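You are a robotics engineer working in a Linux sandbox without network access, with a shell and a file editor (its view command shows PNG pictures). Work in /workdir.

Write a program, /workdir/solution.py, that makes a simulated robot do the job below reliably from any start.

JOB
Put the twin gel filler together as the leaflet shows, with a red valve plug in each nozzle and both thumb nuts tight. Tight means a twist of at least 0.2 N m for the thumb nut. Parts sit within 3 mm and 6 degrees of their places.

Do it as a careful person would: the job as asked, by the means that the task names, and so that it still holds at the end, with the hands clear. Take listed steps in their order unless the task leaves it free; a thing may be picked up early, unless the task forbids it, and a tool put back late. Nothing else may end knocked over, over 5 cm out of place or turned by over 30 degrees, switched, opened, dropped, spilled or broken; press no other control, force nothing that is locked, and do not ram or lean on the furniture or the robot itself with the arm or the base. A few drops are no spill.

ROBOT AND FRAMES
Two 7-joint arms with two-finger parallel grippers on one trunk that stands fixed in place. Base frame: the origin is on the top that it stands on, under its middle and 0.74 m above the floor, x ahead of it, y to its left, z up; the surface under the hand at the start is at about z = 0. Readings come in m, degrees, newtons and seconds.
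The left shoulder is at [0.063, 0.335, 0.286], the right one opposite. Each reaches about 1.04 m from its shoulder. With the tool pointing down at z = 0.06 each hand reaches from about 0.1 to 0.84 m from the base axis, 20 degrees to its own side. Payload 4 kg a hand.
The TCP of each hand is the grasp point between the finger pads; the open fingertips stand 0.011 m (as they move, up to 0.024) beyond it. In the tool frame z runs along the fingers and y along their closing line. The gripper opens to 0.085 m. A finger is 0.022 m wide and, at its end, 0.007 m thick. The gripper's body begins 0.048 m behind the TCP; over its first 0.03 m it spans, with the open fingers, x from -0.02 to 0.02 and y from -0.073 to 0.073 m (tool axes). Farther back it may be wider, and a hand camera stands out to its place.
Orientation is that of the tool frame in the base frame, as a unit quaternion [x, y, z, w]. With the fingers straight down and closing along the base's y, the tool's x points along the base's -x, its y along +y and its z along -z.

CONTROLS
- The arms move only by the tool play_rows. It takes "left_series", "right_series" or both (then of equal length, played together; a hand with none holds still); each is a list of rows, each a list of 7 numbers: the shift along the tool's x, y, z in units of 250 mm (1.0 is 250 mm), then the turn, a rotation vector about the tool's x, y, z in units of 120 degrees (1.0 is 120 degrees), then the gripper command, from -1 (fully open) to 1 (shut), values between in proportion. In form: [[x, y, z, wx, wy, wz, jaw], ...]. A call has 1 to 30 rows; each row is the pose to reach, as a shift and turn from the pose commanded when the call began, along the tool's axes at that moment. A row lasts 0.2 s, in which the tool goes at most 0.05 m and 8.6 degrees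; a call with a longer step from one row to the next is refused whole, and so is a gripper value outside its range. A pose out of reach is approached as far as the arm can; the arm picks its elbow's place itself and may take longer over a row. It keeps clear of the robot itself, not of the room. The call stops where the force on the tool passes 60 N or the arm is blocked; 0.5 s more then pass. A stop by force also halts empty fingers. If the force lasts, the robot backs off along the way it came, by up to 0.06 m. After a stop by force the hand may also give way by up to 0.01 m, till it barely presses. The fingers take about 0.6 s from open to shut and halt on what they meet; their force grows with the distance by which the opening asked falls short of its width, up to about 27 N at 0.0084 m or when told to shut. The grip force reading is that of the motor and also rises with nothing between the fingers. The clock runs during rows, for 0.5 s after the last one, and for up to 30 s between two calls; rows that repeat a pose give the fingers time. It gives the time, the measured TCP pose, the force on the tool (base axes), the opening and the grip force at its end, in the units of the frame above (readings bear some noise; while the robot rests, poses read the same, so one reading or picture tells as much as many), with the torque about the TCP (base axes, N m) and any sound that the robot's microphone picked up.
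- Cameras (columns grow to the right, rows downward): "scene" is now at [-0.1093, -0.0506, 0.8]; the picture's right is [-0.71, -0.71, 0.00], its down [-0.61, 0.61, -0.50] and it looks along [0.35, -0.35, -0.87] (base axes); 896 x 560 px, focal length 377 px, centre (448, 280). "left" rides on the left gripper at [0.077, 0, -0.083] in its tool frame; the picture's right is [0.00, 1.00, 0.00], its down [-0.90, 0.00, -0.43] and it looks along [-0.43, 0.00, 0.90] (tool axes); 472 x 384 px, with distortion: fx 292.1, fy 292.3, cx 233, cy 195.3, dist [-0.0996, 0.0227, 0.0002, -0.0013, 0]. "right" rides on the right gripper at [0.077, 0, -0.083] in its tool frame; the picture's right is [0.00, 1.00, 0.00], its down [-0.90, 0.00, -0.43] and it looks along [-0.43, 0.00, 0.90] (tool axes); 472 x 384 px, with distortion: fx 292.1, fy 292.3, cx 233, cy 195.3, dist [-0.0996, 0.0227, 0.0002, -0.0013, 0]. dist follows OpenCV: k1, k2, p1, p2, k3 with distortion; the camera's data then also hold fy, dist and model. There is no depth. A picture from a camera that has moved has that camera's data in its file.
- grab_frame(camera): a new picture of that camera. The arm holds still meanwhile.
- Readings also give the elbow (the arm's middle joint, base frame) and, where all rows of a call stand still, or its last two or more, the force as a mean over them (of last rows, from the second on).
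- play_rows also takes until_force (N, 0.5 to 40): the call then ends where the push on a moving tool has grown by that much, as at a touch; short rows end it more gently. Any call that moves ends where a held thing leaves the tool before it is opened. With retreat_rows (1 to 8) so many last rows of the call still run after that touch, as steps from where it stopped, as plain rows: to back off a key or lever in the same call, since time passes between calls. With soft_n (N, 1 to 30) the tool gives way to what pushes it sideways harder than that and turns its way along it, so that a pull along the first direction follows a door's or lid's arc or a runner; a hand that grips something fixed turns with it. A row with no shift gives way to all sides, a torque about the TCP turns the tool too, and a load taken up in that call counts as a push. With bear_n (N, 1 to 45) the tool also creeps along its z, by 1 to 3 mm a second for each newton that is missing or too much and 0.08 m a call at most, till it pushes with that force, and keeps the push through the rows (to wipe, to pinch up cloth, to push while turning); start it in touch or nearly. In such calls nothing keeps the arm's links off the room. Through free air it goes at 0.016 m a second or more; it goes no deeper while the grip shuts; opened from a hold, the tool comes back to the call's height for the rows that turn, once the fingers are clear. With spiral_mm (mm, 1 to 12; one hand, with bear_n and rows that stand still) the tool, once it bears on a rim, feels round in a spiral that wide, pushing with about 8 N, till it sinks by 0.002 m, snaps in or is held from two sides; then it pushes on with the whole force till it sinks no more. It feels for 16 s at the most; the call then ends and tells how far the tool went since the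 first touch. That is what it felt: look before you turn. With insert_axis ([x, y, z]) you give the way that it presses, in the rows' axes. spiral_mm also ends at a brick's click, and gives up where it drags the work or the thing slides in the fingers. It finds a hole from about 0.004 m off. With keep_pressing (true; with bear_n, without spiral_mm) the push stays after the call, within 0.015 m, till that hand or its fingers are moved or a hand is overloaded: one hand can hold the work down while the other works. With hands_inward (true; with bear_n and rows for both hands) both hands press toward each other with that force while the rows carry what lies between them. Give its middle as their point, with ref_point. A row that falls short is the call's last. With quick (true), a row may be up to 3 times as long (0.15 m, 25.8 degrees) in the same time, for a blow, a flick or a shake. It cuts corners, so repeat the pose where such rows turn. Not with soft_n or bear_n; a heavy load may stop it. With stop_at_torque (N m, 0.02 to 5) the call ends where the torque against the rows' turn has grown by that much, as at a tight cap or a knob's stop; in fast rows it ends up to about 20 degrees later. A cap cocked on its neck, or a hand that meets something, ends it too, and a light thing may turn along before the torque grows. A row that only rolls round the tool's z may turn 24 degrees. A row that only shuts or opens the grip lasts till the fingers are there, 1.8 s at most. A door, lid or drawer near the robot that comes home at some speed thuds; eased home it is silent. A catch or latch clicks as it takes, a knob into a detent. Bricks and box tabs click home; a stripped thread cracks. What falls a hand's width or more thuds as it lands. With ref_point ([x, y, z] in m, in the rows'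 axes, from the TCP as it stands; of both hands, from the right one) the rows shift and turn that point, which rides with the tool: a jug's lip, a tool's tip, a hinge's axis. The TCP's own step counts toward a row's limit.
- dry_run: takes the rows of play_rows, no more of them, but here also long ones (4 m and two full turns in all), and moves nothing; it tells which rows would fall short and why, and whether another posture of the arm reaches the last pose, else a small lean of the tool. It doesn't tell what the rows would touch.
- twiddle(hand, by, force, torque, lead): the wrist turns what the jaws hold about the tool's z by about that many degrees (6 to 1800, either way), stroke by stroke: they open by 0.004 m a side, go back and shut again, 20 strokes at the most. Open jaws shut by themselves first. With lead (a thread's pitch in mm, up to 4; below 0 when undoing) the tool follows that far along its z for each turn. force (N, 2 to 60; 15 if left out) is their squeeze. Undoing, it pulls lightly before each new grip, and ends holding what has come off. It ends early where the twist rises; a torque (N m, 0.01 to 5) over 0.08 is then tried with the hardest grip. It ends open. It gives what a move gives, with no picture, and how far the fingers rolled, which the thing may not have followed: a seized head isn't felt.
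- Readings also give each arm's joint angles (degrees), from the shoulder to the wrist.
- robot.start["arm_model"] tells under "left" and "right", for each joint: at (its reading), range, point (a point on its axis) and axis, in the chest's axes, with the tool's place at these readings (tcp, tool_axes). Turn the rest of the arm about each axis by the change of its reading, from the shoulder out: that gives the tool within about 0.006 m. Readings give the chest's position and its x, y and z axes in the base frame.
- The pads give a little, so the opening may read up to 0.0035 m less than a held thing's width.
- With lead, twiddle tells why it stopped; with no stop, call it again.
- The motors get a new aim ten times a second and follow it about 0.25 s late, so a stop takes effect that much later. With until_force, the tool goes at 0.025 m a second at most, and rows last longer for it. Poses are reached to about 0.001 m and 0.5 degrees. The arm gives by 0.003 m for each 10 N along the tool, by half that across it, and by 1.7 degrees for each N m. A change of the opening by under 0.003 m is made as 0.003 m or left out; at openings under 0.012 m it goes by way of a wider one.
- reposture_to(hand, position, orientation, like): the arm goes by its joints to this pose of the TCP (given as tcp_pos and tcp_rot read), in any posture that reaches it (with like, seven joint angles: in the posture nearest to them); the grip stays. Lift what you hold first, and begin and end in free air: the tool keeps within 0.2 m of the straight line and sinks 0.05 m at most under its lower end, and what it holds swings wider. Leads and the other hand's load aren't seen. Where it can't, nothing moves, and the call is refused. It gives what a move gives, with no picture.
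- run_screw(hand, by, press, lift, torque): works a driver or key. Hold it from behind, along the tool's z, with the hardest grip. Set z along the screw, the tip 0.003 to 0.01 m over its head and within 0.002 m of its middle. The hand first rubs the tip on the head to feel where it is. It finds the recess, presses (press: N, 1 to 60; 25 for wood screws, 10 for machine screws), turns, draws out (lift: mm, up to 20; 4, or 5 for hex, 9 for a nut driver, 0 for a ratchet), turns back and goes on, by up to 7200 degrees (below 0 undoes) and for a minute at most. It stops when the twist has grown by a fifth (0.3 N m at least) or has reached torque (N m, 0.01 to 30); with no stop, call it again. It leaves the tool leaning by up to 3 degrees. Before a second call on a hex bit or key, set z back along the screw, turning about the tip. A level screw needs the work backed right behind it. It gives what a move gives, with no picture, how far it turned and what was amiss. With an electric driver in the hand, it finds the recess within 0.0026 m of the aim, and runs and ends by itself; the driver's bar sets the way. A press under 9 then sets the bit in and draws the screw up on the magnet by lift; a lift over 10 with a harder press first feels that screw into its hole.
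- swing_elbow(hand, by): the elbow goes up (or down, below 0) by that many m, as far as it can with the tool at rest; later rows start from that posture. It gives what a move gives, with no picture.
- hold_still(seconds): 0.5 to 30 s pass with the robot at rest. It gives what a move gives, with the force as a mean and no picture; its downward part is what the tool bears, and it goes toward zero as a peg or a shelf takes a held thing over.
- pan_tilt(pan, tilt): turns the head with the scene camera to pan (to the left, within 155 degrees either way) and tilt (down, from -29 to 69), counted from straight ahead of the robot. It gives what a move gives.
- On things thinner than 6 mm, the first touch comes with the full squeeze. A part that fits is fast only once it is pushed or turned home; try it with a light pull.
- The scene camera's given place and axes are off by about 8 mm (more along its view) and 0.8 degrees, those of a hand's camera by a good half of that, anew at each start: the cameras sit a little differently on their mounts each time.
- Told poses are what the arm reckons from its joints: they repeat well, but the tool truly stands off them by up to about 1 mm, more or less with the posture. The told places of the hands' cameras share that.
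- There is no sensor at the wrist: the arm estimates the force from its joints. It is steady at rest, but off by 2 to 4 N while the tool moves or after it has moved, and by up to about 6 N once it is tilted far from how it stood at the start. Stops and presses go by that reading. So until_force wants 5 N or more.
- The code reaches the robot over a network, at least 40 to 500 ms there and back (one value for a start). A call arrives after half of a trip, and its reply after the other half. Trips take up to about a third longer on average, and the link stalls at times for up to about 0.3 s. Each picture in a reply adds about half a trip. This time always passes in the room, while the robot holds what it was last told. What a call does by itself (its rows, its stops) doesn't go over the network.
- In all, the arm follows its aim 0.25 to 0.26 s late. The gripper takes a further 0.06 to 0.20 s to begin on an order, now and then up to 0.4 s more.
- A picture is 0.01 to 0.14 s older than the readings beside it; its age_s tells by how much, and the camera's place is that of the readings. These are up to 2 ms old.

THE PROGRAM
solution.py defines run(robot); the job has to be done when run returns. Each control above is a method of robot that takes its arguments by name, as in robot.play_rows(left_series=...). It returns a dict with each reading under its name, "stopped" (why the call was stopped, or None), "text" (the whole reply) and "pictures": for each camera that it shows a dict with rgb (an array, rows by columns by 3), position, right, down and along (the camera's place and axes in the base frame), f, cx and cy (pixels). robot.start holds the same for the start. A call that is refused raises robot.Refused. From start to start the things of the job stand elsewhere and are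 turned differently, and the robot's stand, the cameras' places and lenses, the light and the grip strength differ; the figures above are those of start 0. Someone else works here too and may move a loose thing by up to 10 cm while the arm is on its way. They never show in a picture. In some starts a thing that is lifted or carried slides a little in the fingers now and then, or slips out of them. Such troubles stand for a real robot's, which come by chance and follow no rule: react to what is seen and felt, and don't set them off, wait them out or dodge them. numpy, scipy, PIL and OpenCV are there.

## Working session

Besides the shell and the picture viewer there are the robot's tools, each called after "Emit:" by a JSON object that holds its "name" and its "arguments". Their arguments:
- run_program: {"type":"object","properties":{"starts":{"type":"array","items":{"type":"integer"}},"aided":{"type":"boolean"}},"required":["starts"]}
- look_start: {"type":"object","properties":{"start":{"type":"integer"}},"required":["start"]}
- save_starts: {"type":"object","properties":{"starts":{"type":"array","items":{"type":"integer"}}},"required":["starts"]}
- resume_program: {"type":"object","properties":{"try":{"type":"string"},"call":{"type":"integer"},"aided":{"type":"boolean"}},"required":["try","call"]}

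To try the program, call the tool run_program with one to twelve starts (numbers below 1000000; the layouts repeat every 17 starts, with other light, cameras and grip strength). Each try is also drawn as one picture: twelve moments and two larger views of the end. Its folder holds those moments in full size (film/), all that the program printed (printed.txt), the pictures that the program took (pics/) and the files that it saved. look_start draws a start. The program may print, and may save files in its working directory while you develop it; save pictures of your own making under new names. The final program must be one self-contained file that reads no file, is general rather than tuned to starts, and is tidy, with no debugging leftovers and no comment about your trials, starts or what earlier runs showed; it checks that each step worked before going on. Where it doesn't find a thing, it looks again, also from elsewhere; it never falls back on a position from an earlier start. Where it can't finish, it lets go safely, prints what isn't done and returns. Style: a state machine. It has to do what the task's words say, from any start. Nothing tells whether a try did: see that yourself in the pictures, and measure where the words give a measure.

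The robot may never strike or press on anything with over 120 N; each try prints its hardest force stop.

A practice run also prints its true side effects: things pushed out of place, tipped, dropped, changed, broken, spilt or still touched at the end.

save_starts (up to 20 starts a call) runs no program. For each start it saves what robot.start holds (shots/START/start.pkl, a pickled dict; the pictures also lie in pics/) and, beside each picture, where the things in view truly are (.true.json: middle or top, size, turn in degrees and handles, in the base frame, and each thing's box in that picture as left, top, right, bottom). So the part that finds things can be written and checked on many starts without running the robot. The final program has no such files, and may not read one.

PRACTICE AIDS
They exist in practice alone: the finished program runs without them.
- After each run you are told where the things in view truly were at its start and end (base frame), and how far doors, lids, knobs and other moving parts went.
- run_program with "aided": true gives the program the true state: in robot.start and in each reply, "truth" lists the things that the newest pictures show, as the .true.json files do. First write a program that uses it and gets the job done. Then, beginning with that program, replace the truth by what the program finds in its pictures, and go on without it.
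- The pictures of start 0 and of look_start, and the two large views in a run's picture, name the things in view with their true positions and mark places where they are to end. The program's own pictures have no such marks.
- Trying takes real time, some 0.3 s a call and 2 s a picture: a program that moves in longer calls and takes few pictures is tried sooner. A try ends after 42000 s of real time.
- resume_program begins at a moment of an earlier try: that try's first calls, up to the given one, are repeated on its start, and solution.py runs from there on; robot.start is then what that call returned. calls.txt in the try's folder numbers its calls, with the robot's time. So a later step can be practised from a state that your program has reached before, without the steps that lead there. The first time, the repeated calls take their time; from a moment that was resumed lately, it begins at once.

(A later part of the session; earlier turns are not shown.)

```bash
cd /workdir && cat src/70_job.py
```

```text
# ---------------------------------------------------------------- the job

@dataclass
class Step:
    """A part and its place, as the leaflet shows it."""
    kind: str
    x: float                              # along the base, from its middle
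    z: float                              # over the base's foot
    lead: float                           # the straight way down into the place
    centred_on: str = "base"
    lean: float = 30                      # the most that the grasp may lean
    aside: float = 0                      # how far to the side the camera sees past the part
    entered: float = 4                    # how far short of the place a light push may end
    push: float = 0                       # the force that takes it further in the grip


def pair(kind, x, *arguments, **options):
    return [Step(kind, side * x, *arguments, **options) for side in (-1, 1)]


STEPS = [
    Step("pan", 0, 12, 6, entered=2.2),
    Step("nozzle plate", 0, 72, 96, aside=65),
    *pair("nozzle", BORE_X, 54, 26, "nozzle plate"),
    *pair("plug", BORE_X, 83, 12, "nozzle", lean=15, entered=15, push=45),
    *pair("barrel", BORE_X, 88, 15, "nozzle"),
    *pair("piston", BORE_X, 95, 49, "barrel", lean=25, entered=46.5, push=30),
    Step("clamp plate", 0, 144, 46, aside=65),
    *pair("nut", POST_X, 152, 16, lean=0, entered=11),
    Step("bar", 0, 178, 12, "piston", aside=30, entered=8, push=15),
]
MOUTHS = {        # the points of a part at which the next one enters
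    "nozzle plate": [(-BORE_X, 0, 8), (BORE_X, 0, 8)],
    "nozzle": [(0, 0, 41)],
    "barrel": [(0, 0, 56)],
    "piston": [(0, 0, 95)],
}
SURVEY = [        # points of the board and the directions from which to look at them
    (-260, 110, 180), (-260, -80, 0), (-30, -80, 180), (-30, 120, 90),
    (190, 120, 180), (190, -80, 0), (380, -80, 0), (380, 110, 0),
]
# Where loose parts, the base and the leaflet may stand before they have been seen, in the board's frame:
ABOUT_BOARD = Shape().block(520, 260, 0, 105, opaque=False)
ABOUT_BASE = Shape().block(130, 70, BOARD_TOP, BOARD_TOP + POST_TOP, *BOARD_PLACES["base"][:2], opaque=False)
BEHIND_BOARD = Shape().block(330, 200, 0, 268, y=440, opaque=False)
PITCH = 1.25
TIGHT = 0.21      # N m
CLEAR = 245       # the TCP's height at which the fingers are above the filler
TOUCH = 7         # N
STROKE = 150      # the wrist's turn on a nut; more would swing the elbow low
PATIENCE = 32     # setbacks in one step


class Job:
    """The state machine: each state is a method that does one thing, checks it and returns the next state."""

    def __init__(self, robot):
        self.robot = robot
        self.arm = self.plan = self.board = None
        self.done = 0                     # steps
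        self.setbacks = 0                 # in the present step
        self.task = None
        self.which = 0                    # of the poses of the task's place
        self.misses = 0                   # of that place
        self.as_seen = None               # the held part's pose in the tool frame by the last picture alone
        self.sought = None                # the point about which to look for parts
        self.hemmed_in = None             # a part that no grasp reaches
        self.inspected = set()            # parts that were found from near by
        self.doubted = np.zeros(3)        # where a part looked wrong from above; found there again, it is trusted
        self.last_views = []              # what the next search may use
        self.clamp_top = 0.0              # as the fingertips felt it

    def run(self):
        state = self.find_bench
        while state:
            try:
                state = state()
            except (self.robot.Refused, ValueError) as error:
                print(f"Can't go on: {error}")
                state = None if state == self.give_up else self.give_up
        if self.done < len(STEPS):
            print("Not done:", ", ".join(step.kind for step in STEPS[self.done:]))

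    # ------------------------------------------------------------ what the states share

    @property
    def step(self):
        return STEPS[self.done]

    @property
    def base(self):
        return self.plan.filler[0]

    @property
    def held(self):
        return Body(self.plan.load.kind, self.arm.T @ self.plan.load.T)

    @property
    def final(self):
        """Whether the task takes the part to its place in the filler."""
        return self.task.place.on is self.base

    def retry(self, reason, state):
        """The state that deals with a setback, unless there have been too many."""
        self.setbacks += 1
        print(f"{self.step.kind}: {reason}")
        return state if self.setbacks < PATIENCE else self.give_up

    def lost(self, reason, part):
        """Forget the part, and look for it about where it was."""
        if part in self.plan.loose:
            self.plan.loose.remove(part)
        self.sought = np.array([*part.middle[:2], 25])
        return self.retry(reason, self.search)

    def hold_failed(self, reason):
        """The state that follows when carrying went wrong."""
        self.arm.grip(0)
        if self.arm.opening > 1.2:
            return self.retry(reason, self.set_aside)
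        part, self.plan.load = self.held, None
        return self.lost("it slipped out of the fingers", part)

    def take_stock(self, views):
        """Bring the list of loose parts up to date with the views."""
        plan = self.plan
        for part in list(plan.loose):
            if sum(view.sees(apply(part.T, part.shape.core), set(plan.things) - {part}).mean() for view in views) > 1.5:
                copy = Body(part.kind, part.T)
                refine({copy: (2, 2, 0.5, 0, 0, 1)}, views, set(plan.things) - {part})
                if looks_right(copy, views, set(plan.things) - {part}) < 0.2:
                    plan.loose.remove(part)
        for kind in ("clamp plate", "pan", "bar", "nut", "plug", "nozzle plate", "nozzle", "piston", "barrel"):
            missing = sum(step.kind == kind for step in STEPS) - sum(thing.kind == kind for thing in plan.things)
            if missing > 0:
                plan.loose += find_parts(kind, missing, views, plan.things)

    def look_carefully(self, look):
        """The views that look() takes while the hand stays above any loose part, known or not."""
        self.arm.rise(160)
        self.plan.fixed.append(Body("unseen", self.board.T, ABOUT_BOARD))
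        views = look()
        self.plan.fixed.pop()
        return views

    def look_over_board(self):
        sights = [(apply(self.board.T, (x, y, 0)), heading(self.board.T[:3, 0]) + yaw) for x, y, yaw in SURVEY]
        return self.look_carefully(partial(self.plan.look_at, sights, 350))

    def seat(self):
        """The present step's place in the base's frame, centred on what truly takes the part."""
        step = self.step
        mouths = [point for part in self.plan.filler if part.kind == step.centred_on
                  for point in apply(inv(self.base.T) @ part.T, MOUTHS.get(part.kind, np.zeros((0, 3))))
                  if abs(point[0] - step.x) < 40]
        x, y, _ = np.mean(mouths, axis=0) if mouths else (step.x, 0, 0)
        yaw = wrap(2 * heading(mouths[1] - mouths[0])) / 2 if len(mouths) == 2 else 0
        return shift(x, y, step.z) @ turn(z=yaw)

    def final_place(self):
        return Place(self.base, spins(self.step.kind, self.seat()), self.step.lead)

    def goal(self):
        place = self.final_place() if self.final else self.task.place
        return place.on.T @ place.poses[self.which]

    def aim(self, height):
        """The tool's pose that puts the held part so far over its goal."""
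        return shift(z=height) @ self.goal() @ inv(self.plan.load.T)

    def gap(self):
        """How far the held part is above its goal."""
        return (self.arm.reading @ self.plan.load.T)[2, 3] - self.goal()[2, 3]

    def choose_pose(self):
        """Pick the place's pose that suits the way the part is held; true if there is one."""
        place, tool = self.task.place, inv(self.plan.load.T)
        turning = [norm(rotation_vector(inv(self.arm.T) @ place.on.T @ T @ tool)) for T in place.poses]
        score = rate_place(self.plan, place, tool, self.task.grasp.loose, least=-1.5) - 0.02 * np.array(turning)
        self.which = score.argmax()
        return np.isfinite(score.max())

    def take_load(self, part):
        """Measure how the part that was just gripped lies in the fingers."""
        arm, grasp = self.arm, self.task.grasp
        view = arm.look()
        off = inv(arm.T) @ part.T @ grasp.T
        held = Body(part.kind, arm.T @ shift(off[0, 3], 0, off[2, 3]) @ turn(y=rotation_vector(off)[1]) @ inv(grasp.T))
        unsure = 0 if part.resting else 1
        refine({held: (1, 0.5, 0.5 * unsure, 0, 1.5 * unsure, 0.5)}, [view], axes=arm.T[:3, :3])
        seen = fit_held(held, view, arm.opening)
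        if seen.score > edge_match(held, [view]) + 0.3:
            held = seen
        self.plan.loose.remove(part)
        self.plan.load = Body(part.kind, inv(arm.T) @ held.T)
        self.as_seen = inv(arm.T) @ seen.T

    def see_load(self, view):
        """See how the part lies in the fingers now; by how many degrees it has swung, or None if it isn't there."""
        arm, load = self.arm, self.plan.load
        seen = fit_held(Body(load.kind, arm.T @ self.as_seen), view, arm.opening)
        if not arm.holds(self.task.grasp.width) or seen.score < 0.25:
            return None
        if pixels_apart(seen, arm.T @ self.as_seen, view) < 1.5:
            return 0
        before, self.as_seen = load.T, inv(arm.T) @ seen.T
        load.T = self.as_seen
        return angle_between(before[:3, 2], load.T[:3, 2])

    def see_place(self, view, slack):
        """Measure where the place is; true if it is in the view as expected."""
        plan = self.plan
        others = [*plan.things, self.held]
        group = tuple(plan.filler) if self.final else (self.board,)
        refine({group: (slack, slack, 0, 0, 0, slack / 4)}, [view], others)
        if not self.final:
            return True
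        mates = [part for part in plan.filler[1:] if part.kind == self.step.centred_on]
        if mates:
            refine({part: (slack / 3, slack / 3, 0, 0, 0, 0) for part in mates}, [view], others, spreads=(2, 1.5, 1.2))
        return max(edge_match(part, [view], others) for part in plan.filler) > 0.35

    def tool_over(self, T, opening, part):
        """The best pose of the upright tool with its fingertips at T, or None."""
        tools = np.array([T @ downward(yaw) @ shift(z=-fingertip(opening)) for yaw in range(0, 360, 15)])
        score = self.plan.rate(np.stack([shift(z=up) @ tools for up in (1, 15, 35)], 1), opening, 0, [part])
        score -= 0.03 * norm(rotation_vector(inv(self.arm.T) @ tools), axis=1)
        return tools[score.argmax()] if np.isfinite(score.max()) else None

    def feel(self, part, opening, force=0, point=None):
        """Touch the part's top, or that point of it, and press on it; how far it is above where it belongs, or None."""
        arm, step = self.arm, STEPS[self.plan.filler.index(part) - 1]
        point = point or (0, 0, part.shape.height)
        x, y, z = apply(part.T, point)
        home = self.base.T[2, 3] + step.z
        tool = self.tool_over(shift(x, y, home + point[2]), opening, part)
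        if tool is None:
            return None
        above = max(z - home - point[2], 0) + 8
        arm.rise(tool[2, 3] + above + 10)
        arm.grip(opening)
        if not (self.plan.travel(shift(z=above + 10) @ tool) and arm.move(shift(z=above) @ tool)):
            return None
        touched = not arm.lower(above + 7, TOUCH)
        if touched and force:
            arm.bear(force)
        arm.look()
        height = arm.T[2, 3] - tool[2, 3]
        arm.back_off(25)
        part.T[2, 3] = home + height
        return height if touched else None

    # ------------------------------------------------------------ states: finding

    def find_bench(self):
        """Find the board with the head's camera, and choose the arm."""
        robot = self.robot
        T = find_board([View(robot.start["pictures"]["scene"], Camera())])
        for pan, down in itertools.product((0, -45, 45, -90, 90), (60, 45)):
            if T is None:
                robot.pan_tilt(pan=pan, tilt=down)
                T = find_board([View(robot.grab_frame(camera="scene")["pictures"]["scene"], Camera())])
        if T is None:
            print("The board is nowhere to be seen.")
            return None
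        self.board = Body("board", T)
        arms = Arm(robot, "left"), Arm(robot, "right")
        self.arm, idle = sorted(arms, key=lambda arm: norm(arm.shoulder - T[:3, 3]))
        self.plan = Planner(self.arm)
        idle.park()
        self.arm.rise(320)
        return self.survey

    def survey(self):
        """Look over the board, set the hand's camera right by it, and find everything."""
        plan, board = self.plan, self.board
        plan.fixed += [Body("unseen", board.T, shape) for shape in (ABOUT_BASE, BEHIND_BOARD)]
        views = self.look_over_board()
        del plan.fixed[-2:]
        base, *plates = calibrate(views, board) if len(views) > 4 else (None,)
        if not base or edge_match(board, views, [base, *plates]) < 0.5:
            self.setbacks += 4
            return self.retry("the board wasn't made out", self.survey)
        plan.fixed += [board, find_leaflet(views, board) or Body("unseen", board.T, BEHIND_BOARD)]
        plan.filler = [base]
        plan.loose = [plate for plate in plates if edge_match(plate, views, [base]) > 0.5]
        for plate in plan.loose:
            plate.resting, plate.score, plate.margin = True, 1, 1
        found = edge_match(base, views) > 0.55 or find_filler(views, plan.filler, plan.fixed)
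        self.take_stock(views)
        return self.choose if found else self.retry("the base wasn't found", self.find_base)

    def search(self):
        """Look from several sides where a part should be, and over the whole board if it isn't there."""
        plan, views = self.plan, self.last_views
        known, self.last_views = set(plan.loose), []
        self.arm.grip(40)
        for distance in (240, 380):
            look = partial(plan.look_round, self.sought, distance, (0, 30, -30)[self.setbacks % 3])
            self.take_stock(views + self.look_carefully(look))
            found = [part for part in plan.loose if part not in known and part.kind == self.step.kind]
            if found:
                self.inspected.update(part for part in found if norm(part.middle - self.sought) < 60)
                return self.choose
        self.take_stock(self.look_over_board())
        return self.choose

    def find_base(self):
        """Look again for the filler, which isn't where it was."""
        plan = self.plan
        self.arm.rise(CLEAR + 70)
        views = plan.look_round(self.base.T[:3, 3], 450)
        if not find_filler(views, plan.filler, plan.fixed):
            self.setbacks += 3
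            return self.retry("the base wasn't found", self.find_base)
        return self.carry if plan.load else self.choose

    # ------------------------------------------------------------ states: moving a part

    def choose(self):
        """Decide which part to take and how: straight to its place if a grasp allows it, else to a rest first."""
        plan, step = self.plan, self.step
        parts = sorted((part for part in plan.loose if part.kind == step.kind), key=lambda part: -part.score)
        if not parts:
            self.setbacks += 3
            self.sought = self.base.middle * (1, 1, 0.3)
            return self.retry("none was found", self.search)
        seat = (self.base.T @ self.seat())[:3, 3]
        in_the_way = [part for part in parts if norm(part.middle - seat) < 70 and part.T[2, 3] > 15]
        parts = in_the_way or parts
        for part in parts:
            if part not in self.inspected and (part.score < 0.45 or tilt(part.T) > 30 or not part.resting):
                plan.loose.remove(part)
                self.sought, self.setbacks = part.middle, self.setbacks + 1
                return self.search if self.setbacks < PATIENCE else self.give_up
        upright = [grasp for grasp in grasps(step.kind) if grasp.lean <= step.lean]
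        tasks = [task for part in parts for task in ways_to_take(plan, part, upright)[:8]]
        self.task = best_task(plan, tasks, self.final_place())
        for part in parts:
            tasks = [] if self.task else ways_to_take(plan, part, grasps(step.kind))
            for place in rests(plan, self.board, part) if tasks else ():
                self.task = self.task or best_task(plan, tasks, place)
        if self.task:
            return self.pick
        self.setbacks += 1
        if parts[0] not in self.inspected:
            return self.lost("no grasp reaches it as it was seen", parts[0])
        self.hemmed_in = parts[0]
        return self.retry("no grasp reaches it", self.shove)

    def shove(self):
        """Push a part that no grasp reaches into the open."""
        arm, part = self.arm, self.hemmed_in
        found = way_to_shove(self.plan, self.board, part)
        if not found:
            self.setbacks += 2
            return self.lost("it can't be pushed free", part)
        tool, way = found
        arm.grip(0)
        if self.plan.travel(shift(z=50) @ tool):
            if arm.move(tool, until_force=TOUCH + 2):
                arm.move(shift(*way) @ tool, until_force=TOUCH + 2)
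                part.T = shift(*(arm.T - tool)[:3, 3] - 10 * unit(way)) @ part.T
                arm.move(shift(*-6 * unit(way)) @ arm.T)
            arm.rise(tool[2, 3] + 50)
        return self.lost("pushed aside", part)

    def pick(self):
        """Look at the part from above the grasp, take it and lift it."""
        arm, plan, task = self.arm, self.plan, self.task
        part = task.part
        part.T = task.T
        arm.grip(task.opening)
        if not plan.travel(part.T @ task.grasp.T @ shift(z=-HOVER)):
            return self.lost("the hand didn't get to it", part)
        view, others = arm.look(), set(plan.things) - {part}
        seen = fit_closely(part, view, others)
        near = norm(seen.middle - part.middle) < (5 if part.kind in ROUND else 12)
        if near and looks_right(seen, [view], others) > 0.27:
            part.T = seen.T
        elif norm(part.middle - self.doubted) > 3:
            self.doubted, self.last_views = part.middle, [view]
            return self.lost("it isn't where it was", part)
        tool = part.T @ task.grasp.T
        reached = (arm.move(tool @ shift(z=-18))
                   and any(arm.move(tool, until_force=force) for force in (TOUCH + 2, TOUCH)))
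        if reached or norm((arm.T - tool)[:3, 3]) < 2:
            arm.grip(0)
        if not arm.holds(task.grasp.width) or arm.asked:
            arm.grip(task.opening)
            arm.back_off(HOVER)
            return self.lost("the grasp missed", part)
        self.take_load(part)
        arm.rise(arm.T[2, 3] + 40)
        self.misses = 0
        return self.carry

    def carry(self):
        """Bring the part over its place, and see how it lies in the fingers and where the place is now."""
        arm, plan = self.arm, self.plan
        if not arm.holds(self.task.grasp.width) or not self.choose_pose():
            return self.hold_failed("it can't be put in place as it is held")
        over = self.aim(self.task.place.lead + 25 + plan.sag)
        aside = self.step.aside * self.final * self.base.T[:3, 1]
        if not any(arm.holds(self.task.grasp.width) and plan.travel(shift(*side * aside) @ over) for side in (-1, 1)):
            return self.hold_failed("no way leads to its place")
        view = arm.look()
        swung = self.see_load(view)
        if swung is None:
            return self.hold_failed("it lies askew in the fingers")
        if not self.see_place(view, 2):
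            return self.retry("the filler isn't where it was", self.find_base)
        return self.retry("it has swung in the fingers", self.carry) if swung > 5 else self.line_up

    def line_up(self):
        """Hold the part just over its place, and correct by one more picture."""
        arm, lead = self.arm, self.task.place.lead
        if not arm.move(self.aim(lead + 7), 100):
            return self.hold_failed("the way down is blocked")
        view = arm.look()
        swung = self.see_load(view)
        if swung is None:
            return self.hold_failed("it lies askew in the fingers")
        if self.gap() < lead:             # it has slid down into its place; lifting it could pull a barrel off
            return self.insert
        if swung > 5:
            return self.back_out("it has swung in the fingers")
        self.see_place(view, 0.7)
        return self.insert if arm.move(self.aim(lead + 4)) else self.back_out("the way down is blocked")

    def insert(self):
        """Lower the part into its place; after a miss, feel for the opening."""
        arm, step, lead = self.arm, self.step, self.task.place.lead
        entered = (step.entered if self.final else 4) + 0.5 * min(self.misses, 2)
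        if self.final and step.aside and lead > 20 and arm.lower(self.gap() - lead + 12, TOUCH):
            swung = self.see_load(arm.look())
            if swung is None or swung > 3:
                return self.back_out("it caught on a post")
        arm.lower(self.gap() + 5, TOUCH)
        if self.gap() > entered and self.misses % 2:
            arm.bear(TOUCH + 2, spiral=4)
            arm.lower(self.gap() + 5, TOUCH)
        if self.gap() > entered or not arm.holds(self.task.grasp.width):
            return self.back_out(f"it stopped {self.gap():.0f} mm short")
        return self.push if self.final and step.push and self.gap() > 1.5 else self.release

    def push(self):
        """Push a part that sits tight further in."""
        arm, step = self.arm, self.step
        if step.kind == "plug":
            arm.bear(step.push, spiral=4)
            if self.gap() < 4:
                off_centre = (self.held.T - self.base.T @ shift(step.x))[:2, 3]
                arm.move(shift(*np.clip(-off_centre, -2, 2)) @ arm.T)
                self.see_place(arm.look(), 2)
        else:
            arm.lower(self.gap() + 1 + 0.3 * step.push, step.push)
        return self.release if self.gap() < step.lead - 4 else self.back_out("it didn't go in")

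    def back_out(self, reason):
        self.misses += 1
        self.arm.rise(self.aim(self.task.place.lead + 20)[2, 3])
        if not self.arm.holds(self.task.grasp.width) or self.misses > 3:
            return self.hold_failed(reason)
        return self.retry(reason, self.carry)

    def release(self):
        """Let go, back off, and see that the part stays as it was put."""
        arm, plan = self.arm, self.plan
        part = Body(plan.load.kind, shift(z=max(self.gap(), 0) * (self.final and self.step.entered > 4)) @ self.goal())
        put = part.T
        arm.grip(self.task.grasp.loose)
        plan.load = None
        arm.back_off(45)
        view = arm.look()
        refine({part: (1.5, 1.5, 0, 1, 1, 1)}, [view], plan.things)
        stays = edge_match(part, [view], plan.things) > 0.28 and norm((part.T - put)[:3, 3]) < 3.5
        part.T = shift(*(part.middle - apply(put, part.shape.middle))[:2]) @ put
        if tilt(put) > 30:
            return self.lost("laid on its side for a better grasp", part)
        if not stays:
            arm.rise(CLEAR)
            return self.lost("it didn't stay as it was put", part)
        if self.final:
            plan.filler.append(part)
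            checks = {"pan": self.try_floor, "clamp plate": self.gauge, "nut": self.run_down}
            return checks.get(part.kind, self.press if self.step.push else self.advance)
        part.resting, part.score, part.margin = True, 1, 1.5
        plan.loose.append(part)
        self.inspected.add(part)
        arm.rise(150)
        return self.retry("set down for a better grasp", self.choose)

    def set_aside(self):
        """Put down what the fingers hold, however it lies in them, and look for it there."""
        return self.lost("put down to be taken anew", self.put_down())

    def put_down(self):
        """Lower the held part onto a free spot and let go; the part as it was then."""
        arm, plan, part = self.arm, self.plan, self.held
        foot = (*part.middle[:2], apply(part.T, part.shape.hull)[:, 2].min())
        for spot in free_spots(plan, self.board, part.middle):
            if plan.travel(shift(*apply(self.board.T, spot) + 30 * UP - foot) @ part.T @ inv(plan.load.T)):
                break
        arm.lower(arm.T[2, 3], TOUCH)
        arm.grip(max(arm.opening + 10, 14))
        part, plan.load = self.held, None
        arm.back_off(HOVER)
        return part

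    # ------------------------------------------------------------ states: making fast

    def unfit(self, reason):
        """Count the last part as loose again."""
        self.task.part = self.plan.filler.pop()
        self.task.part.resting, self.task.part.score = True, 1
        self.plan.loose.append(self.task.part)
        self.inspected.add(self.task.part)
        self.arm.rise(CLEAR)
        return self.retry(reason, self.choose)

    def try_floor(self):
        """Feel toward two corners of its floor that the pan lies between its rails, not on one."""
        for point in ((-30, -8, 4), (30, 8, 4)):
            height = self.feel(self.plan.filler[-1], 0, point=point)
            if height is not None and height > 1.3:
                return self.lost("it lies on a rail", self.plan.filler.pop())
        return self.advance

    def press(self):
        """Feel with the fingertips that the part is home, and press it there if it isn't."""
        for force, most in ((0, 1.5), (45, 2), (45, 3)):
            height = self.feel(self.plan.filler[-1], 0, force)
            if height is not None and -4 < height < most:
                return self.advance
        return self.unfit("it didn't go home")

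    def gauge(self):
        """Feel that the clamp plate lies on the barrels; the nuts are measured against that height."""
        self.clamp_top = self.feel(self.plan.filler[-1], 14)
        if self.clamp_top is None or abs(self.clamp_top) > 2.5:
            return self.unfit("it doesn't lie on the barrels")
        return self.advance

    def reach_nut(self, nut):
        """Put the open fingers about the nut, with the wrist ready for a stroke; true if they came there."""
        grasp = next(grasp for grasp in grasps("nut") if not grasp.lean)
        tools = np.array([nut.T @ turn(z=yaw) @ grasp.T for yaw in range(0, 360, 5)])
        tool = tools[np.abs(self.arm.posture(tools)[3] - STROKE / 2).argmin()]
        self.arm.grip(grasp.loose)
        return (self.plan.travel(shift(z=35) @ tool) and self.arm.move(shift(z=18) @ tool)
                and self.arm.move(tool, until_force=TOUCH + 2))

    def run_down(self):
        """Screw the nut down till it nearly touches: tightened alone, it would lever the clamp plate up."""
        arm, nut = self.arm, self.plan.filler[-1]
        height = self.feel(nut, 14)
        if height is None or height > self.step.entered:
            return self.unfit("it doesn't sit on the thread")
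        way = height - self.clamp_top - 0.4
        if way < 0.5:
            return self.tighten if self.step.x > 0 else self.advance
        count = int(np.ceil(way / PITCH * 360 / STROKE))
        stroke = way / PITCH * 360 / count
        if self.reach_nut(nut):
            for k in range(count):
                back = stroke if k < count - 1 else 0
                if not (arm.roll(0, stroke, way / count, stop_at_torque=0.5) and arm.roll(36, -back)):
                    break
        arm.grip(36)
        arm.back_off(35)
        self.setbacks += 2
        return self.run_down if self.setbacks < PATIENCE else self.retry("it doesn't screw down", self.give_up)

    def wring(self, nut):
        """Turn the nut as hard as the fingers can; the most twist that was felt.

        The twist rises and falls as the pads slip over the nut's facets, so the last stroke is read in many steps.
        """
        arm = self.arm
        reached = self.reach_nut(nut)
        idle, felt = [arm.torque[2]], []
        for steps, back in ((1, STROKE), (8, 0)) if reached else ():
            for _ in range(steps):
                arm.roll(0, STROKE / steps, stop_at_torque=0.7)
                felt.append(arm.torque[2])
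            arm.roll(36, max(arm.twist - STROKE / 2, -back))
            idle.append(arm.torque[2])
        arm.back_off(35)
        return max(felt, default=idle[0]) - np.mean(idle)

    def tighten(self):
        """Tighten the nuts by turns, till each has borne the twist after the other's first turn."""
        first, second = self.plan.filler[-2:]
        self.wring(second)
        slack = [first, second]
        for _ in range(4):
            slack = [nut for nut in slack if self.wring(nut) < TIGHT]
        return self.retry("the nuts don't get tight", self.give_up) if slack else self.advance

    def advance(self):
        print(f"{self.step.kind}: in place")
        self.done, self.setbacks = self.done + 1, 0
        self.arm.rise(CLEAR)
        return self.choose if self.done < len(STEPS) else self.finish

    # ------------------------------------------------------------ states: ending

    def finish(self):
        self.arm.rise(CLEAR + 80)
        print("The filler is put together.")

    def give_up(self):
        """Let go safely, and take the hand out of the way."""
        if self.plan and self.plan.load:
            self.put_down()
        if self.plan:
            self.arm.rise(CLEAR + 80)


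def run(robot):
    Job(robot).run()
```

```bash
cd /workdir && cat src/00_head.py src/10_geometry.py src/40_finding.py
```

```text
"""Puts the twin gel filler together as its leaflet shows.

The arm nearer to the work surveys the board with its hand camera and finds each part by fitting a
model to the pictures. It takes the parts in the leaflet's order, stands up those that lie askew,
lines each one up by sight and feels it into its place. The state machine is the class Job.
Lengths are in mm, angles in degrees, forces in N; a pose is a 4 x 4 matrix in the base frame.
"""
import itertools
from contextlib import suppress
from dataclasses import dataclass
from functools import cache, cached_property, partial

import cv2
import numpy as np
from numpy.linalg import inv, norm
from scipy.spatial.transform import Rotation

# ---------------------------------------------------------------- geometry

UP = np.array([0.0, 0.0, 1.0])


def unit(v):
    v = np.asarray(v, float)
    return v / np.maximum(norm(v, axis=-1, keepdims=True), 1e-12)


def dot(a, b):
    return (a * b).sum(-1)


def wrap(angle):
    return (angle + 180) % 360 - 180


def angle_between(a, b):
    return np.degrees(np.arccos(np.clip(dot(unit(a), unit(b)), -1, 1)))


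def pose(position=(0, 0, 0), axes=np.eye(3)):
    T = np.eye(4)
    T[:3, :3], T[:3, 3] = axes, position
    return T


def shift(x=0.0, y=0.0, z=0.0):
    return pose((x, y, z))


def turn(x=0.0, y=0.0, z=0.0):
    """The pose that turns by this rotation vector."""
    return pose(axes=cv2.Rodrigues(np.radians([float(x), float(y), float(z)]))[0])


def rotation_vector(T):
    return Rotation.from_matrix(T[..., :3, :3]).as_rotvec(degrees=True)


def apply(T, points):
    return np.asarray(points, float) @ T[:3, :3].T + T[:3, 3]


def spread_over(poses, points):
    """The points as they lie at each of the poses."""
    return np.asarray(points, float) @ poses[:, :3, :3].transpose(0, 2, 1) + poses[:, None, :3, 3]


def grid(steps, z):
    """A level square of points at that height."""
    return np.dstack([*np.meshgrid(steps, steps), np.full((len(steps),) * 2, z)])


def heading(v):
    return np.degrees(np.arctan2(v[1], v[0]))


def tilt(T):
    return angle_between(T[:3, 2], UP)


def swing(a, b):
    """The rotation vector of the shortest turn from direction a to direction b."""
    return unit(np.cross(a, b)) * angle_between(a, b)


def downward(yaw, lean=0.0):
    """A tool pointing down; its camera looks toward yaw, the flatter the more it leans."""
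    return turn(z=yaw) @ turn(y=180) @ turn(y=-lean)


def yaw_and_lean(T):
    """A tool's orientation as a yaw of the downward tool and a swing after it."""
    lean = swing(-UP, T[:3, 2])
    return heading((turn(*-lean) @ T)[:3, 1]) - 90, lean


def glide(start, goal, step=40.0, long_way=False):
    """Tool poses from start to goal, each within one row of the one before."""
    (yaw0, lean0), (yaw1, lean1) = yaw_and_lean(start), yaw_and_lean(goal)
    sweep = wrap(yaw1 - yaw0)
    if long_way:
        sweep -= np.copysign(360, sweep)
    way = goal[:3, 3] - start[:3, 3]
    count = int(max(norm(way) / step, (abs(sweep) + norm(lean1 - lean0)) / 8)) + 1
    return [shift(*(start[:3, 3] + way * t)) @ turn(*(lean0 + (lean1 - lean0) * t))
            @ downward(yaw0 + sweep * t) for t in np.arange(1, count + 1) / count]


# ---------------------------------------------------------------- finding things

SILVER = [((0.022, 0.14), (-0.1, 0.1), (-0.3, 1)), ((-0.15, 0.15), (-0.15, 0.15), (0.35, 2))]
COLOURS = {       # ranges of a view's three hues
    "wood": [((0.12, 0.45), (0.22, 0.8), (-0.9, 0.5))],
    "board": [((-0.25, 0.12), (-0.15, 0.16), (-0.6, 0.6))],
    "leaflet": [((0.02, 0.16), (-0.05, 0.16), (-0.35, 1))],
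    "base": SILVER,
    "pan": [((0.4, 0.85), (-0.1, 0.17), (-0.8, 0.8)), ((0.12, 0.6), (-0.15, 0.09), (0.1, 1))],
    "nozzle plate": SILVER,
    "nozzle": SILVER,
    "plug": [((0.7, 1.6), (-0.1, 0.38), (-1.6, 0.6))],
    "barrel": [((-0.22, -0.035), (-0.16, 0.06), (-0.8, 0.1)), ((-0.05, 0.17), (0.05, 0.23), (-0.7, -0.08)),
               ((-0.1, -0.005), (0, 0.1), (-0.7, -0.15))],
    "piston": [((-0.1, 0.25), (-0.15, 0.17), (-3, -0.6))],
    "clamp plate": [((-3, -0.45), (-0.5, 0.3), (-2, 1))],
    "nut": [((-0.1, 0.55), (0.52, 2), (-2, 1)), ((-0.15, 0.12), (0.14, 0.6), (0.15, 1))],
    "bar": [((0.29, 0.55), (0.12, 0.36), (-1.4, -0.1))],
}
RESTS = {         # the tilts at which a part can lie on a level top
    "nozzle": (0, 180, 55, 90, 123), "plug": (0, 180, 90, 70), "barrel": (0, 90),
    "piston": (0, 100), "nut": (0, 90), "bar": (0, 90),
}
ROUND = {"nozzle", "plug", "barrel", "piston", "nut"}


def band(values, low, high, soft):
    return np.clip(np.minimum(values - low, high - values) / (2 * soft) + 0.5, 0, 1)


def colour(view, name):
    """For each pixel, how well it has the colour of that thing, 0 to 1."""
    if name not in view.maps:
        view.maps[name] = np.maximum.reduce([
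            np.minimum.reduce([band(view.hues[..., k], *limits[k], soft) for k, soft in enumerate((0.02, 0.02, 0.05))])
            for limits in COLOURS[name]]).astype(np.float32)
    return view.maps[name]


def silhouette(view, bodies):
    """A mask of the pixels that the bodies' coloured solids cover."""
    mask = np.zeros(view.image.shape[:2], np.uint8)
    for body in bodies:
        for corners in body.shape.painted:
            corners = apply(body.T, corners)
            if ((corners - view.eye) @ view.T[:3, 2]).max() > 20:
                cv2.fillConvexPoly(mask, cv2.convexHull(np.round(view.project(corners)).astype(np.int32)), 1)
    return mask


def gather(views, points, picture):
    """The sum of a picture's values at the points over the views, and in how many each lies in the open."""
    total = count = np.zeros(points.shape[:-1])
    for view in views:
        pixels = view.project(points)
        if "open" not in view.maps:
            fingers = cv2.dilate(silhouette(view, [view.fingers] if view.fingers else []), np.ones((7, 7)))
            view.maps["open"] = 1 - fingers.astype(np.float32)
        seen = view.inside(pixels) * sample(view.maps["open"], pixels)
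        total, count = total + seen * sample(picture(view), pixels), count + seen
    return total, count


def share(views, points, picture, doubt=0.3):
    """The mean of a picture's values over each row of points; the fewer are seen, the lower."""
    total, count = gather(views, points, picture)
    return total.sum(-1) / (count.sum(-1) + doubt * points.shape[-2])


def board_pattern(yaw, cell):
    """Weights for wood, grey and teal in a picture of the board from above."""
    steps = np.arange(-440, 441, cell)
    x, y, _ = apply(turn(z=-yaw), grid(steps, 0)).transpose(2, 0, 1)
    outside = np.maximum(np.abs(x) - BOARD_HALF[0], np.abs(y) - BOARD_HALF[1])
    rim, around = band(outside, -40, 0, cell / 2), band(outside, 0, 30, cell / 2)
    cx, cy, _ = BOARD_PLACES["clamp plate"]
    plate = band(x, cx - 105, cx + 105, cell / 2) * band(y, cy - 35, cy + 35, cell / 2)
    return [(w / total.sum() / 3).astype(np.float32)
            for w, total in ((around - rim * around.sum() / rim.sum(), around), (rim, rim), (plate, plate))]


def find_board(views, cell=8.0):
    """The board's rough pose in views that cover it, or None."""
    steps = np.arange(-1300, 1301, cell)
    layers = [share(views, grid(steps, BOARD_TOP)[:, :, None], partial(colour, name=name), 1e-3).astype(np.float32)
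              for name in ("wood", "board", "clamp plate")]

    def best_at(yaw):
        score = sum(cv2.filter2D(layer, -1, weights) for layer, weights in zip(layers, board_pattern(yaw, cell)))
        row, column = np.unravel_index(score.argmax(), score.shape)
        return score.max(), steps[column], steps[row], yaw

    yaw = max(map(best_at, range(0, 360, 6)))[3]
    score, x, y, yaw = max(map(best_at, range(yaw - 4, yaw + 5)))
    return shift(x, y) @ turn(z=yaw) if score > 0.4 else None


def calibrate(views, board):
    """Fit the board, what stands in its marked places, and the camera's mount and colours to the views."""
    camera = views[0].camera
    closer = find_board(views)
    board.T = board.T if closer is None else closer
    level = (20, 20, 0, 0, 0, 2)
    bare = Body("board", board.T, board_shape())
    refine({bare: level}, views, spreads=(16, 12, 8, 6, 4, 3), camera=camera,
           image=lambda view: 300 * view.hues[..., :2])
    board.T = bare.T
    ground = apply(board.T, [(x, y, BOARD_TOP) for x in range(-340, 341, 20) for y in range(-140, 141, 20)])
    camera.grey = np.median(np.vstack([sample(view.image, view.project(ground[view.sees(ground)])[None])[0]
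                                       for view in views if view.sees(ground).any()]), axis=0)
    for view in views:
        view.maps.clear()
    placed = [Body(kind, board.T @ shift(*place)) for kind, place in BOARD_PLACES.items()]
    refine({body: level for body in (board, *placed)}, views, spreads=(5, 4, 3, 2, 2, 1.5, 1.2, 1.2), camera=camera)
    return placed


def find_leaflet(views, board):
    """The leaflet that stands behind the board, or None."""
    half = LEAFLET_HALF[0]
    rim = [(x, 6 - LEAFLET_HALF[1], 0) for x in np.linspace(5 - half, half - 5, 15)]
    rim += [(side * (half - 5), y, 0) for side in (-1, 1) for y in range(-130, 0, 25)]
    flanks = [(side * (half + 14), y, 0) for side in (-1, 1) for y in range(-140, -40, 20)]
    beside = [(x, -12, 0) for x in np.linspace(-half, half, 15)] + apply(LEAFLET_FACE, flanks).tolist()
    feet = board.T @ np.array([shift(x, y) @ turn(z=yaw) for x in range(-200, 201, 12)
                               for y in range(170, 400, 9) for yaw in range(-30, 31, 3)])
    score = sum(share(views, spread_over(feet, points), partial(colour, name=name))
                for points, name in ((apply(LEAFLET_FACE, rim), "leaflet"), (beside, "wood")))
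    leaflet = Body("leaflet", feet[score.argmax()] @ LEAFLET_FACE, margin=3)
    refine({leaflet: (15, 15, 0, 0, 0, 3)}, views, spreads=(8, 6, 4, 3, 2, 1.5))
    return leaflet if edge_match(leaflet, views) > 0.5 else None


def find_filler(views, filler, others):
    """Move the base and what it carries to where the views show them; true if they do."""
    base = filler[0]
    rim, beside = (Shape().frame(100 + out, 55 + out, z).points[::4] for out, z in ((-6, 12), (12, 0)))
    steps = range(-120, 121, 8)
    poses = base.T @ np.array([shift(x, y) @ turn(z=yaw) for x in steps for y in steps for yaw in range(-30, 31, 6)])
    score = sum(sign * share(views, spread_over(poses, points), partial(colour, name=name))
                for sign, points, name in ((1, rim, "base"), (-1, beside, "base"), (0.5, beside, "board")))
    move = poses[score.argmax()] @ inv(base.T)
    copies = tuple(Body(body.kind, move @ body.T) for body in filler)
    refine({copies: (10, 10, 0, 0, 0, 5)}, views, others, spreads=(8, 6, 4, 3, 2, 1.5, 1.2))
    if edge_match(copies[0], views, [*copies, *others]) < 0.45:
        return False
    for body, copy in zip(filler, copies):
        body.T = copy.T
    return True


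def busy(view):
    """For each pixel, whether there are edges about it, 0 to 1."""
    if "busy" not in view.maps:
        slope = norm(np.dstack([cv2.Sobel(view.image, -1, *way) for way in ((1, 0), (0, 1))]), axis=2) / 8
        view.maps["busy"] = cv2.GaussianBlur(slope ** 2 / (slope ** 2 + 25), (0, 0), 2.5)
    return view.maps["busy"]


def sightings(kind, views, known):
    """Points in space at which the views agree on a patch of the part's colour."""
    shape = SHAPES[kind]
    size = np.sort(np.ptp(shape.core, axis=0))
    heights = np.arange(3.0, 200, 3)
    alike = [body for body in known if body.kind == "leaflet" or COLOURS.get(body.kind) is COLOURS[kind]]
    brush = np.ones((5, 5))
    patches = {view: cv2.morphologyEx(cv2.GaussianBlur(colour(view, kind), (0, 0), 1.5), cv2.MORPH_CLOSE, brush)
               * (1 - cv2.dilate(silhouette(view, [*alike, view.fingers]), brush)) for view in views}
    ball = np.vstack([np.eye(3), -np.eye(3)]) * size[0] / 3
    found = []
    for view, patch in patches.items():
        mask = cv2.morphologyEx((patch > 0.5).astype(np.uint8), cv2.MORPH_OPEN, brush)
        _, _, stats, middles = cv2.connectedComponentsWithStats(mask)
        for area, middle in zip(stats[1:, 4], middles[1:]):
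            ray = view.on_plane(np.tile(middle, (len(heights), 1)), heights)
            expected = size[1] * size[2] * (view.focus[0] / norm(ray - view.eye, axis=1)) ** 2
            score = share(views, ray[:, None] + ball, patches.get) - np.abs(heights - shape.core[:, 2].mean() - 4) / 900
            score[(area < 0.2 * expected) | (area > 3 * expected) | (ray[:, 2] > view.eye[2] - 60)] = 0
            found.append((score.max(), ray[score.argmax()]))
    points = []
    for score, point in sorted(found, key=lambda item: -item[0]):
        if score > 0.35 and all(norm(point - other) > 0.5 * size[1] for other in points):
            points.append(point)
    return points


def looks_right(body, views, known):
    """How well the body's edges and colour agree with the views, 0 to 1."""
    core = apply(body.T, body.shape.core)
    inside, around = [], []
    for view in views:
        seen = view.sees(core, set(known) - {body})
        inside += list(sample(colour(view, body.kind), view.project(core[seen])))
        if seen.mean() > 0.5:
            mask = silhouette(view, [body])
            rim = cv2.dilate(mask, np.ones((15, 15))) > cv2.dilate(mask, np.ones((7, 7)))
            around.append(colour(view, body.kind)[rim].mean())
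    coloured = np.sum(inside) / (len(inside) + 0.2 * len(core)) - max(min(around, default=0.5) - 0.2, 0)
    faint = 1.35 if body.kind == "barrel" else 1
    return edge_match(body, views, known) * (0.3 + 0.7 * coloured) * faint


def tops_under(point, known):
    """The level tops about the point under which it can't lie, as (base frame to its body's, solid, height)."""
    tops = []
    for body in known:
        back = inv(body.T)
        for solid in body.shape.solids if tilt(body.T) < 3 else ():
            is_socket = body.kind == "board" and solid[6]
            height = SOCKET_FLOOR if is_socket else body.T[2, 3] + solid[2] + solid[5]
            away = (np.abs(apply(back, point) - solid[:3]) - solid[3:6])[:2].max()
            if height < max(point[2] + 6, 27) and away < 110:
                tops.append((back, solid, height))
    return tops


def settled(poses, shape, tops):
    """The poses, each raised or lowered till the shape lies on the tops."""
    points = spread_over(poses, shape.hull)
    level = np.zeros(points.shape[:2])
    for back, solid, height in tops:
        offset = np.abs(apply(back, points) - solid[:3])[..., :2] / solid[3:5]
        level[(norm(offset, axis=2) if solid[6] else offset.max(2)) < 1 - (level >= height)] = height
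    poses = poses.copy()
    poses[:, 2, 3] += (level - points[..., 2]).max(1)
    return poses


def slid(part):
    """Copies of a long part that lie off along its length, of which its edges tell least."""
    offsets = () if part.kind in ROUND else (-10, -5, 5, 10)
    return [Body(part.kind, part.T @ shift(x), resting=part.resting) for x in offsets]


def fit_part(kind, point, views, known):
    """The part seen about the point, in the pose that agrees best with the views."""
    shape, tops = SHAPES[kind], tops_under(point, known)
    middle = shape.core.mean(0)
    views = [view for view in views if view.inside(view.project(point), -20)]
    patches = {view: cv2.GaussianBlur(colour(view, kind), (0, 0), 2) for view in views}
    chance = np.random.default_rng(0)

    def rated(poses):
        poses = settled(np.array(poses), shape, tops)
        score = share(views, spread_over(poses, shape.core), patches.get)
        if kind in ROUND and len(shape.stem):
            score += 0.5 * (share(views, spread_over(poses, shape.stem), busy) - 0.5)
        return score, poses

    def guesses(lying, wobble, count=1):
        tipped = turn(x=lying) @ shift(*-middle)
        scores, ring = rated([shift(*point) @ turn(z=yaw) @ tipped for yaw in range(0, 360, 8)])
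        peaks = scores * (scores >= np.roll(scores, 1)) * (scores >= np.roll(scores, -1))
        for T in ring[np.argsort(-peaks)[:count]]:
            for scale in (1, 0.6, 0.35, 0.2):
                steps = chance.normal(size=(80, 6)) * (8, 8, 0, wobble, wobble, 8) * scale
                steps[0] = 0
                about = shift(*apply(T, middle))
                score, poses = rated([about @ shift(*step[:3]) @ turn(*step[3:]) @ inv(about) @ T for step in steps])
                T = poses[score.argmax()]
            yield Body(kind, T, resting=not wobble)

    def fitted(body, settle=True):
        for spreads in ((4, 3, 2), (2, 1.5, 1.2)):
            body.T = settled(body.T[None], shape, tops)[0] if settle else body.T
            refine({body: (6, 6, 0.5, 0, 0, 8) if body.resting else (6, 6, 1, 12, 12, 12)}, views, known, spreads)
        afloat = abs(settled(body.T[None], shape, tops)[0, 2, 3] - body.T[2, 3])
        seen = sum(view.sees(apply(body.T, shape.core), known).mean() for view in views)
        body.score = looks_right(body, views, known) * min(seen / 1.5, 1) - 0.02 * max(afloat - 1.5, 0)
        return body

    def best(bodies):
        return max(bodies, key=lambda body: body.score + 0.06 * body.resting)

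    upright = fitted(*guesses(0, 0))
    part = best([upright, fitted(Body(kind, upright.T)), fitted(*guesses(15, 8))])
    if part.score < 0.68 and kind in RESTS:
        lying = [body for angle in RESTS[kind][1:] for body in guesses(angle, 0, 3 if kind == "piston" else 1)]
        for body in [*lying, *guesses(70, 10, kind in ROUND)]:
            part = best([part, fitted(body), fitted(Body(kind, body.T))])
    sight = np.mean([view.eye for view in views], axis=0) - part.middle
    rivals = [Body(kind, shift(*up * sight / sight[2]) @ part.T, resting=part.resting)
              for up in (-BOARD_TOP, BOARD_TOP)]
    if kind in ("nozzle", "plug", "piston"):
        widest = shift(z=shape.solids[shape.solids[:, 3].argmax(), 2])
        rivals.append(Body(kind, part.T @ widest @ turn(x=180) @ inv(widest)))
    part = best([part, *(fitted(rival, settle=False) for rival in rivals)])
    part = best([part, *(fitted(rival, settle=False) for rival in slid(part))])
    if part.resting:
        part.T = settled(part.T[None], shape, tops)[0]
    part.margin = 2.5
    return part


def find_parts(kind, count, views, known):
    """Up to that many parts of a kind, other than the known things."""
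    parts = []
    for point in sightings(kind, views, known)[:count + 5]:
        if all(norm(point - part.middle) > 20 for part in parts if part.score > 0.5):
            parts.append(fit_part(kind, point, views, known))
    solid = [body for body in known if body.kind != "board" or kind not in SOCKETS]
    found = []
    for part in sorted(parts, key=lambda part: -part.score):
        apart = all(norm(part.middle - other.middle) > 14 for other in found)
        if part.score > 0.26 and apart and clearance(part.T, part.shape.balls, [*solid, *found])[0] > -8:
            found.append(part)
    return found[:count]


def fit_closely(part, view, others):
    """A copy of the part where a view from near by shows it. A flat view tells little about how far off it is."""
    sight = part.middle - view.eye
    unsure = 0 if part.resting else 1
    shifts = (0.4, 3, 0.7) if angle_between(sight, -UP) > 55 else (3, 3, 0.5 * unsure)
    copies = [Body(part.kind, part.T), *slid(part)]
    for copy in copies:
        refine({copy: (*shifts, 1.5 * unsure, 1.5 * unsure, 3)}, [view], others, axes=turn(z=heading(sight))[:3, :3])
    return max(copies, key=lambda copy: edge_match(copy, [view], others) - 0.001 * norm(copy.middle - part.middle))


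def leeway(load, opening):
    """How far a part, posed in the tool frame, can slide before it leaves the fingers."""
    return fingertip(opening) - apply(load.T, load.shape.hull)[:, 2].min()


def fit_held(part, view, opening):
    """A part in the fingers as the view shows it: it may have slid or swung between the pads."""
    tool = view.fingers.T
    pads = tool @ shift(z=15)

    def fitted(x, z, swung):
        body = Body(part.kind, pads @ shift(x, 0, z) @ turn(y=swung) @ inv(pads) @ part.T)
        refine({body: (1.5, 0.7, 1, 1, 3, 0.7)}, [view], axes=tool[:3, :3])
        body.score = edge_match(body, [view])
        unlikely = 0.025 * abs(x) + 0.012 * min(abs(z), 14) + 0.3 * abs(swung) / min(part.shape.radius, 60)
        return body.score - unlikely, body

    slides = [0, -4, 4, 8, *np.arange(12, leeway(Body(part.kind, inv(tool) @ part.T), opening) - 3, 4)]
    starts = itertools.product((0, -4, 4), slides, (0, -8, 8, -16, 16, -25, 25))
    return max(itertools.starmap(fitted, starts), key=lambda fit: fit[0])[1]


def pixels_apart(body, T, view):
    """How far the body's edges move in the view if it goes to that pose."""
    points, pixels, normals = visible_edges(view, body, ())
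    moved = dot(view.project(apply(T @ inv(body.T), points)) - pixels, normals)
    return np.sqrt(np.mean(moved ** 2)) if len(points) else np.inf
```

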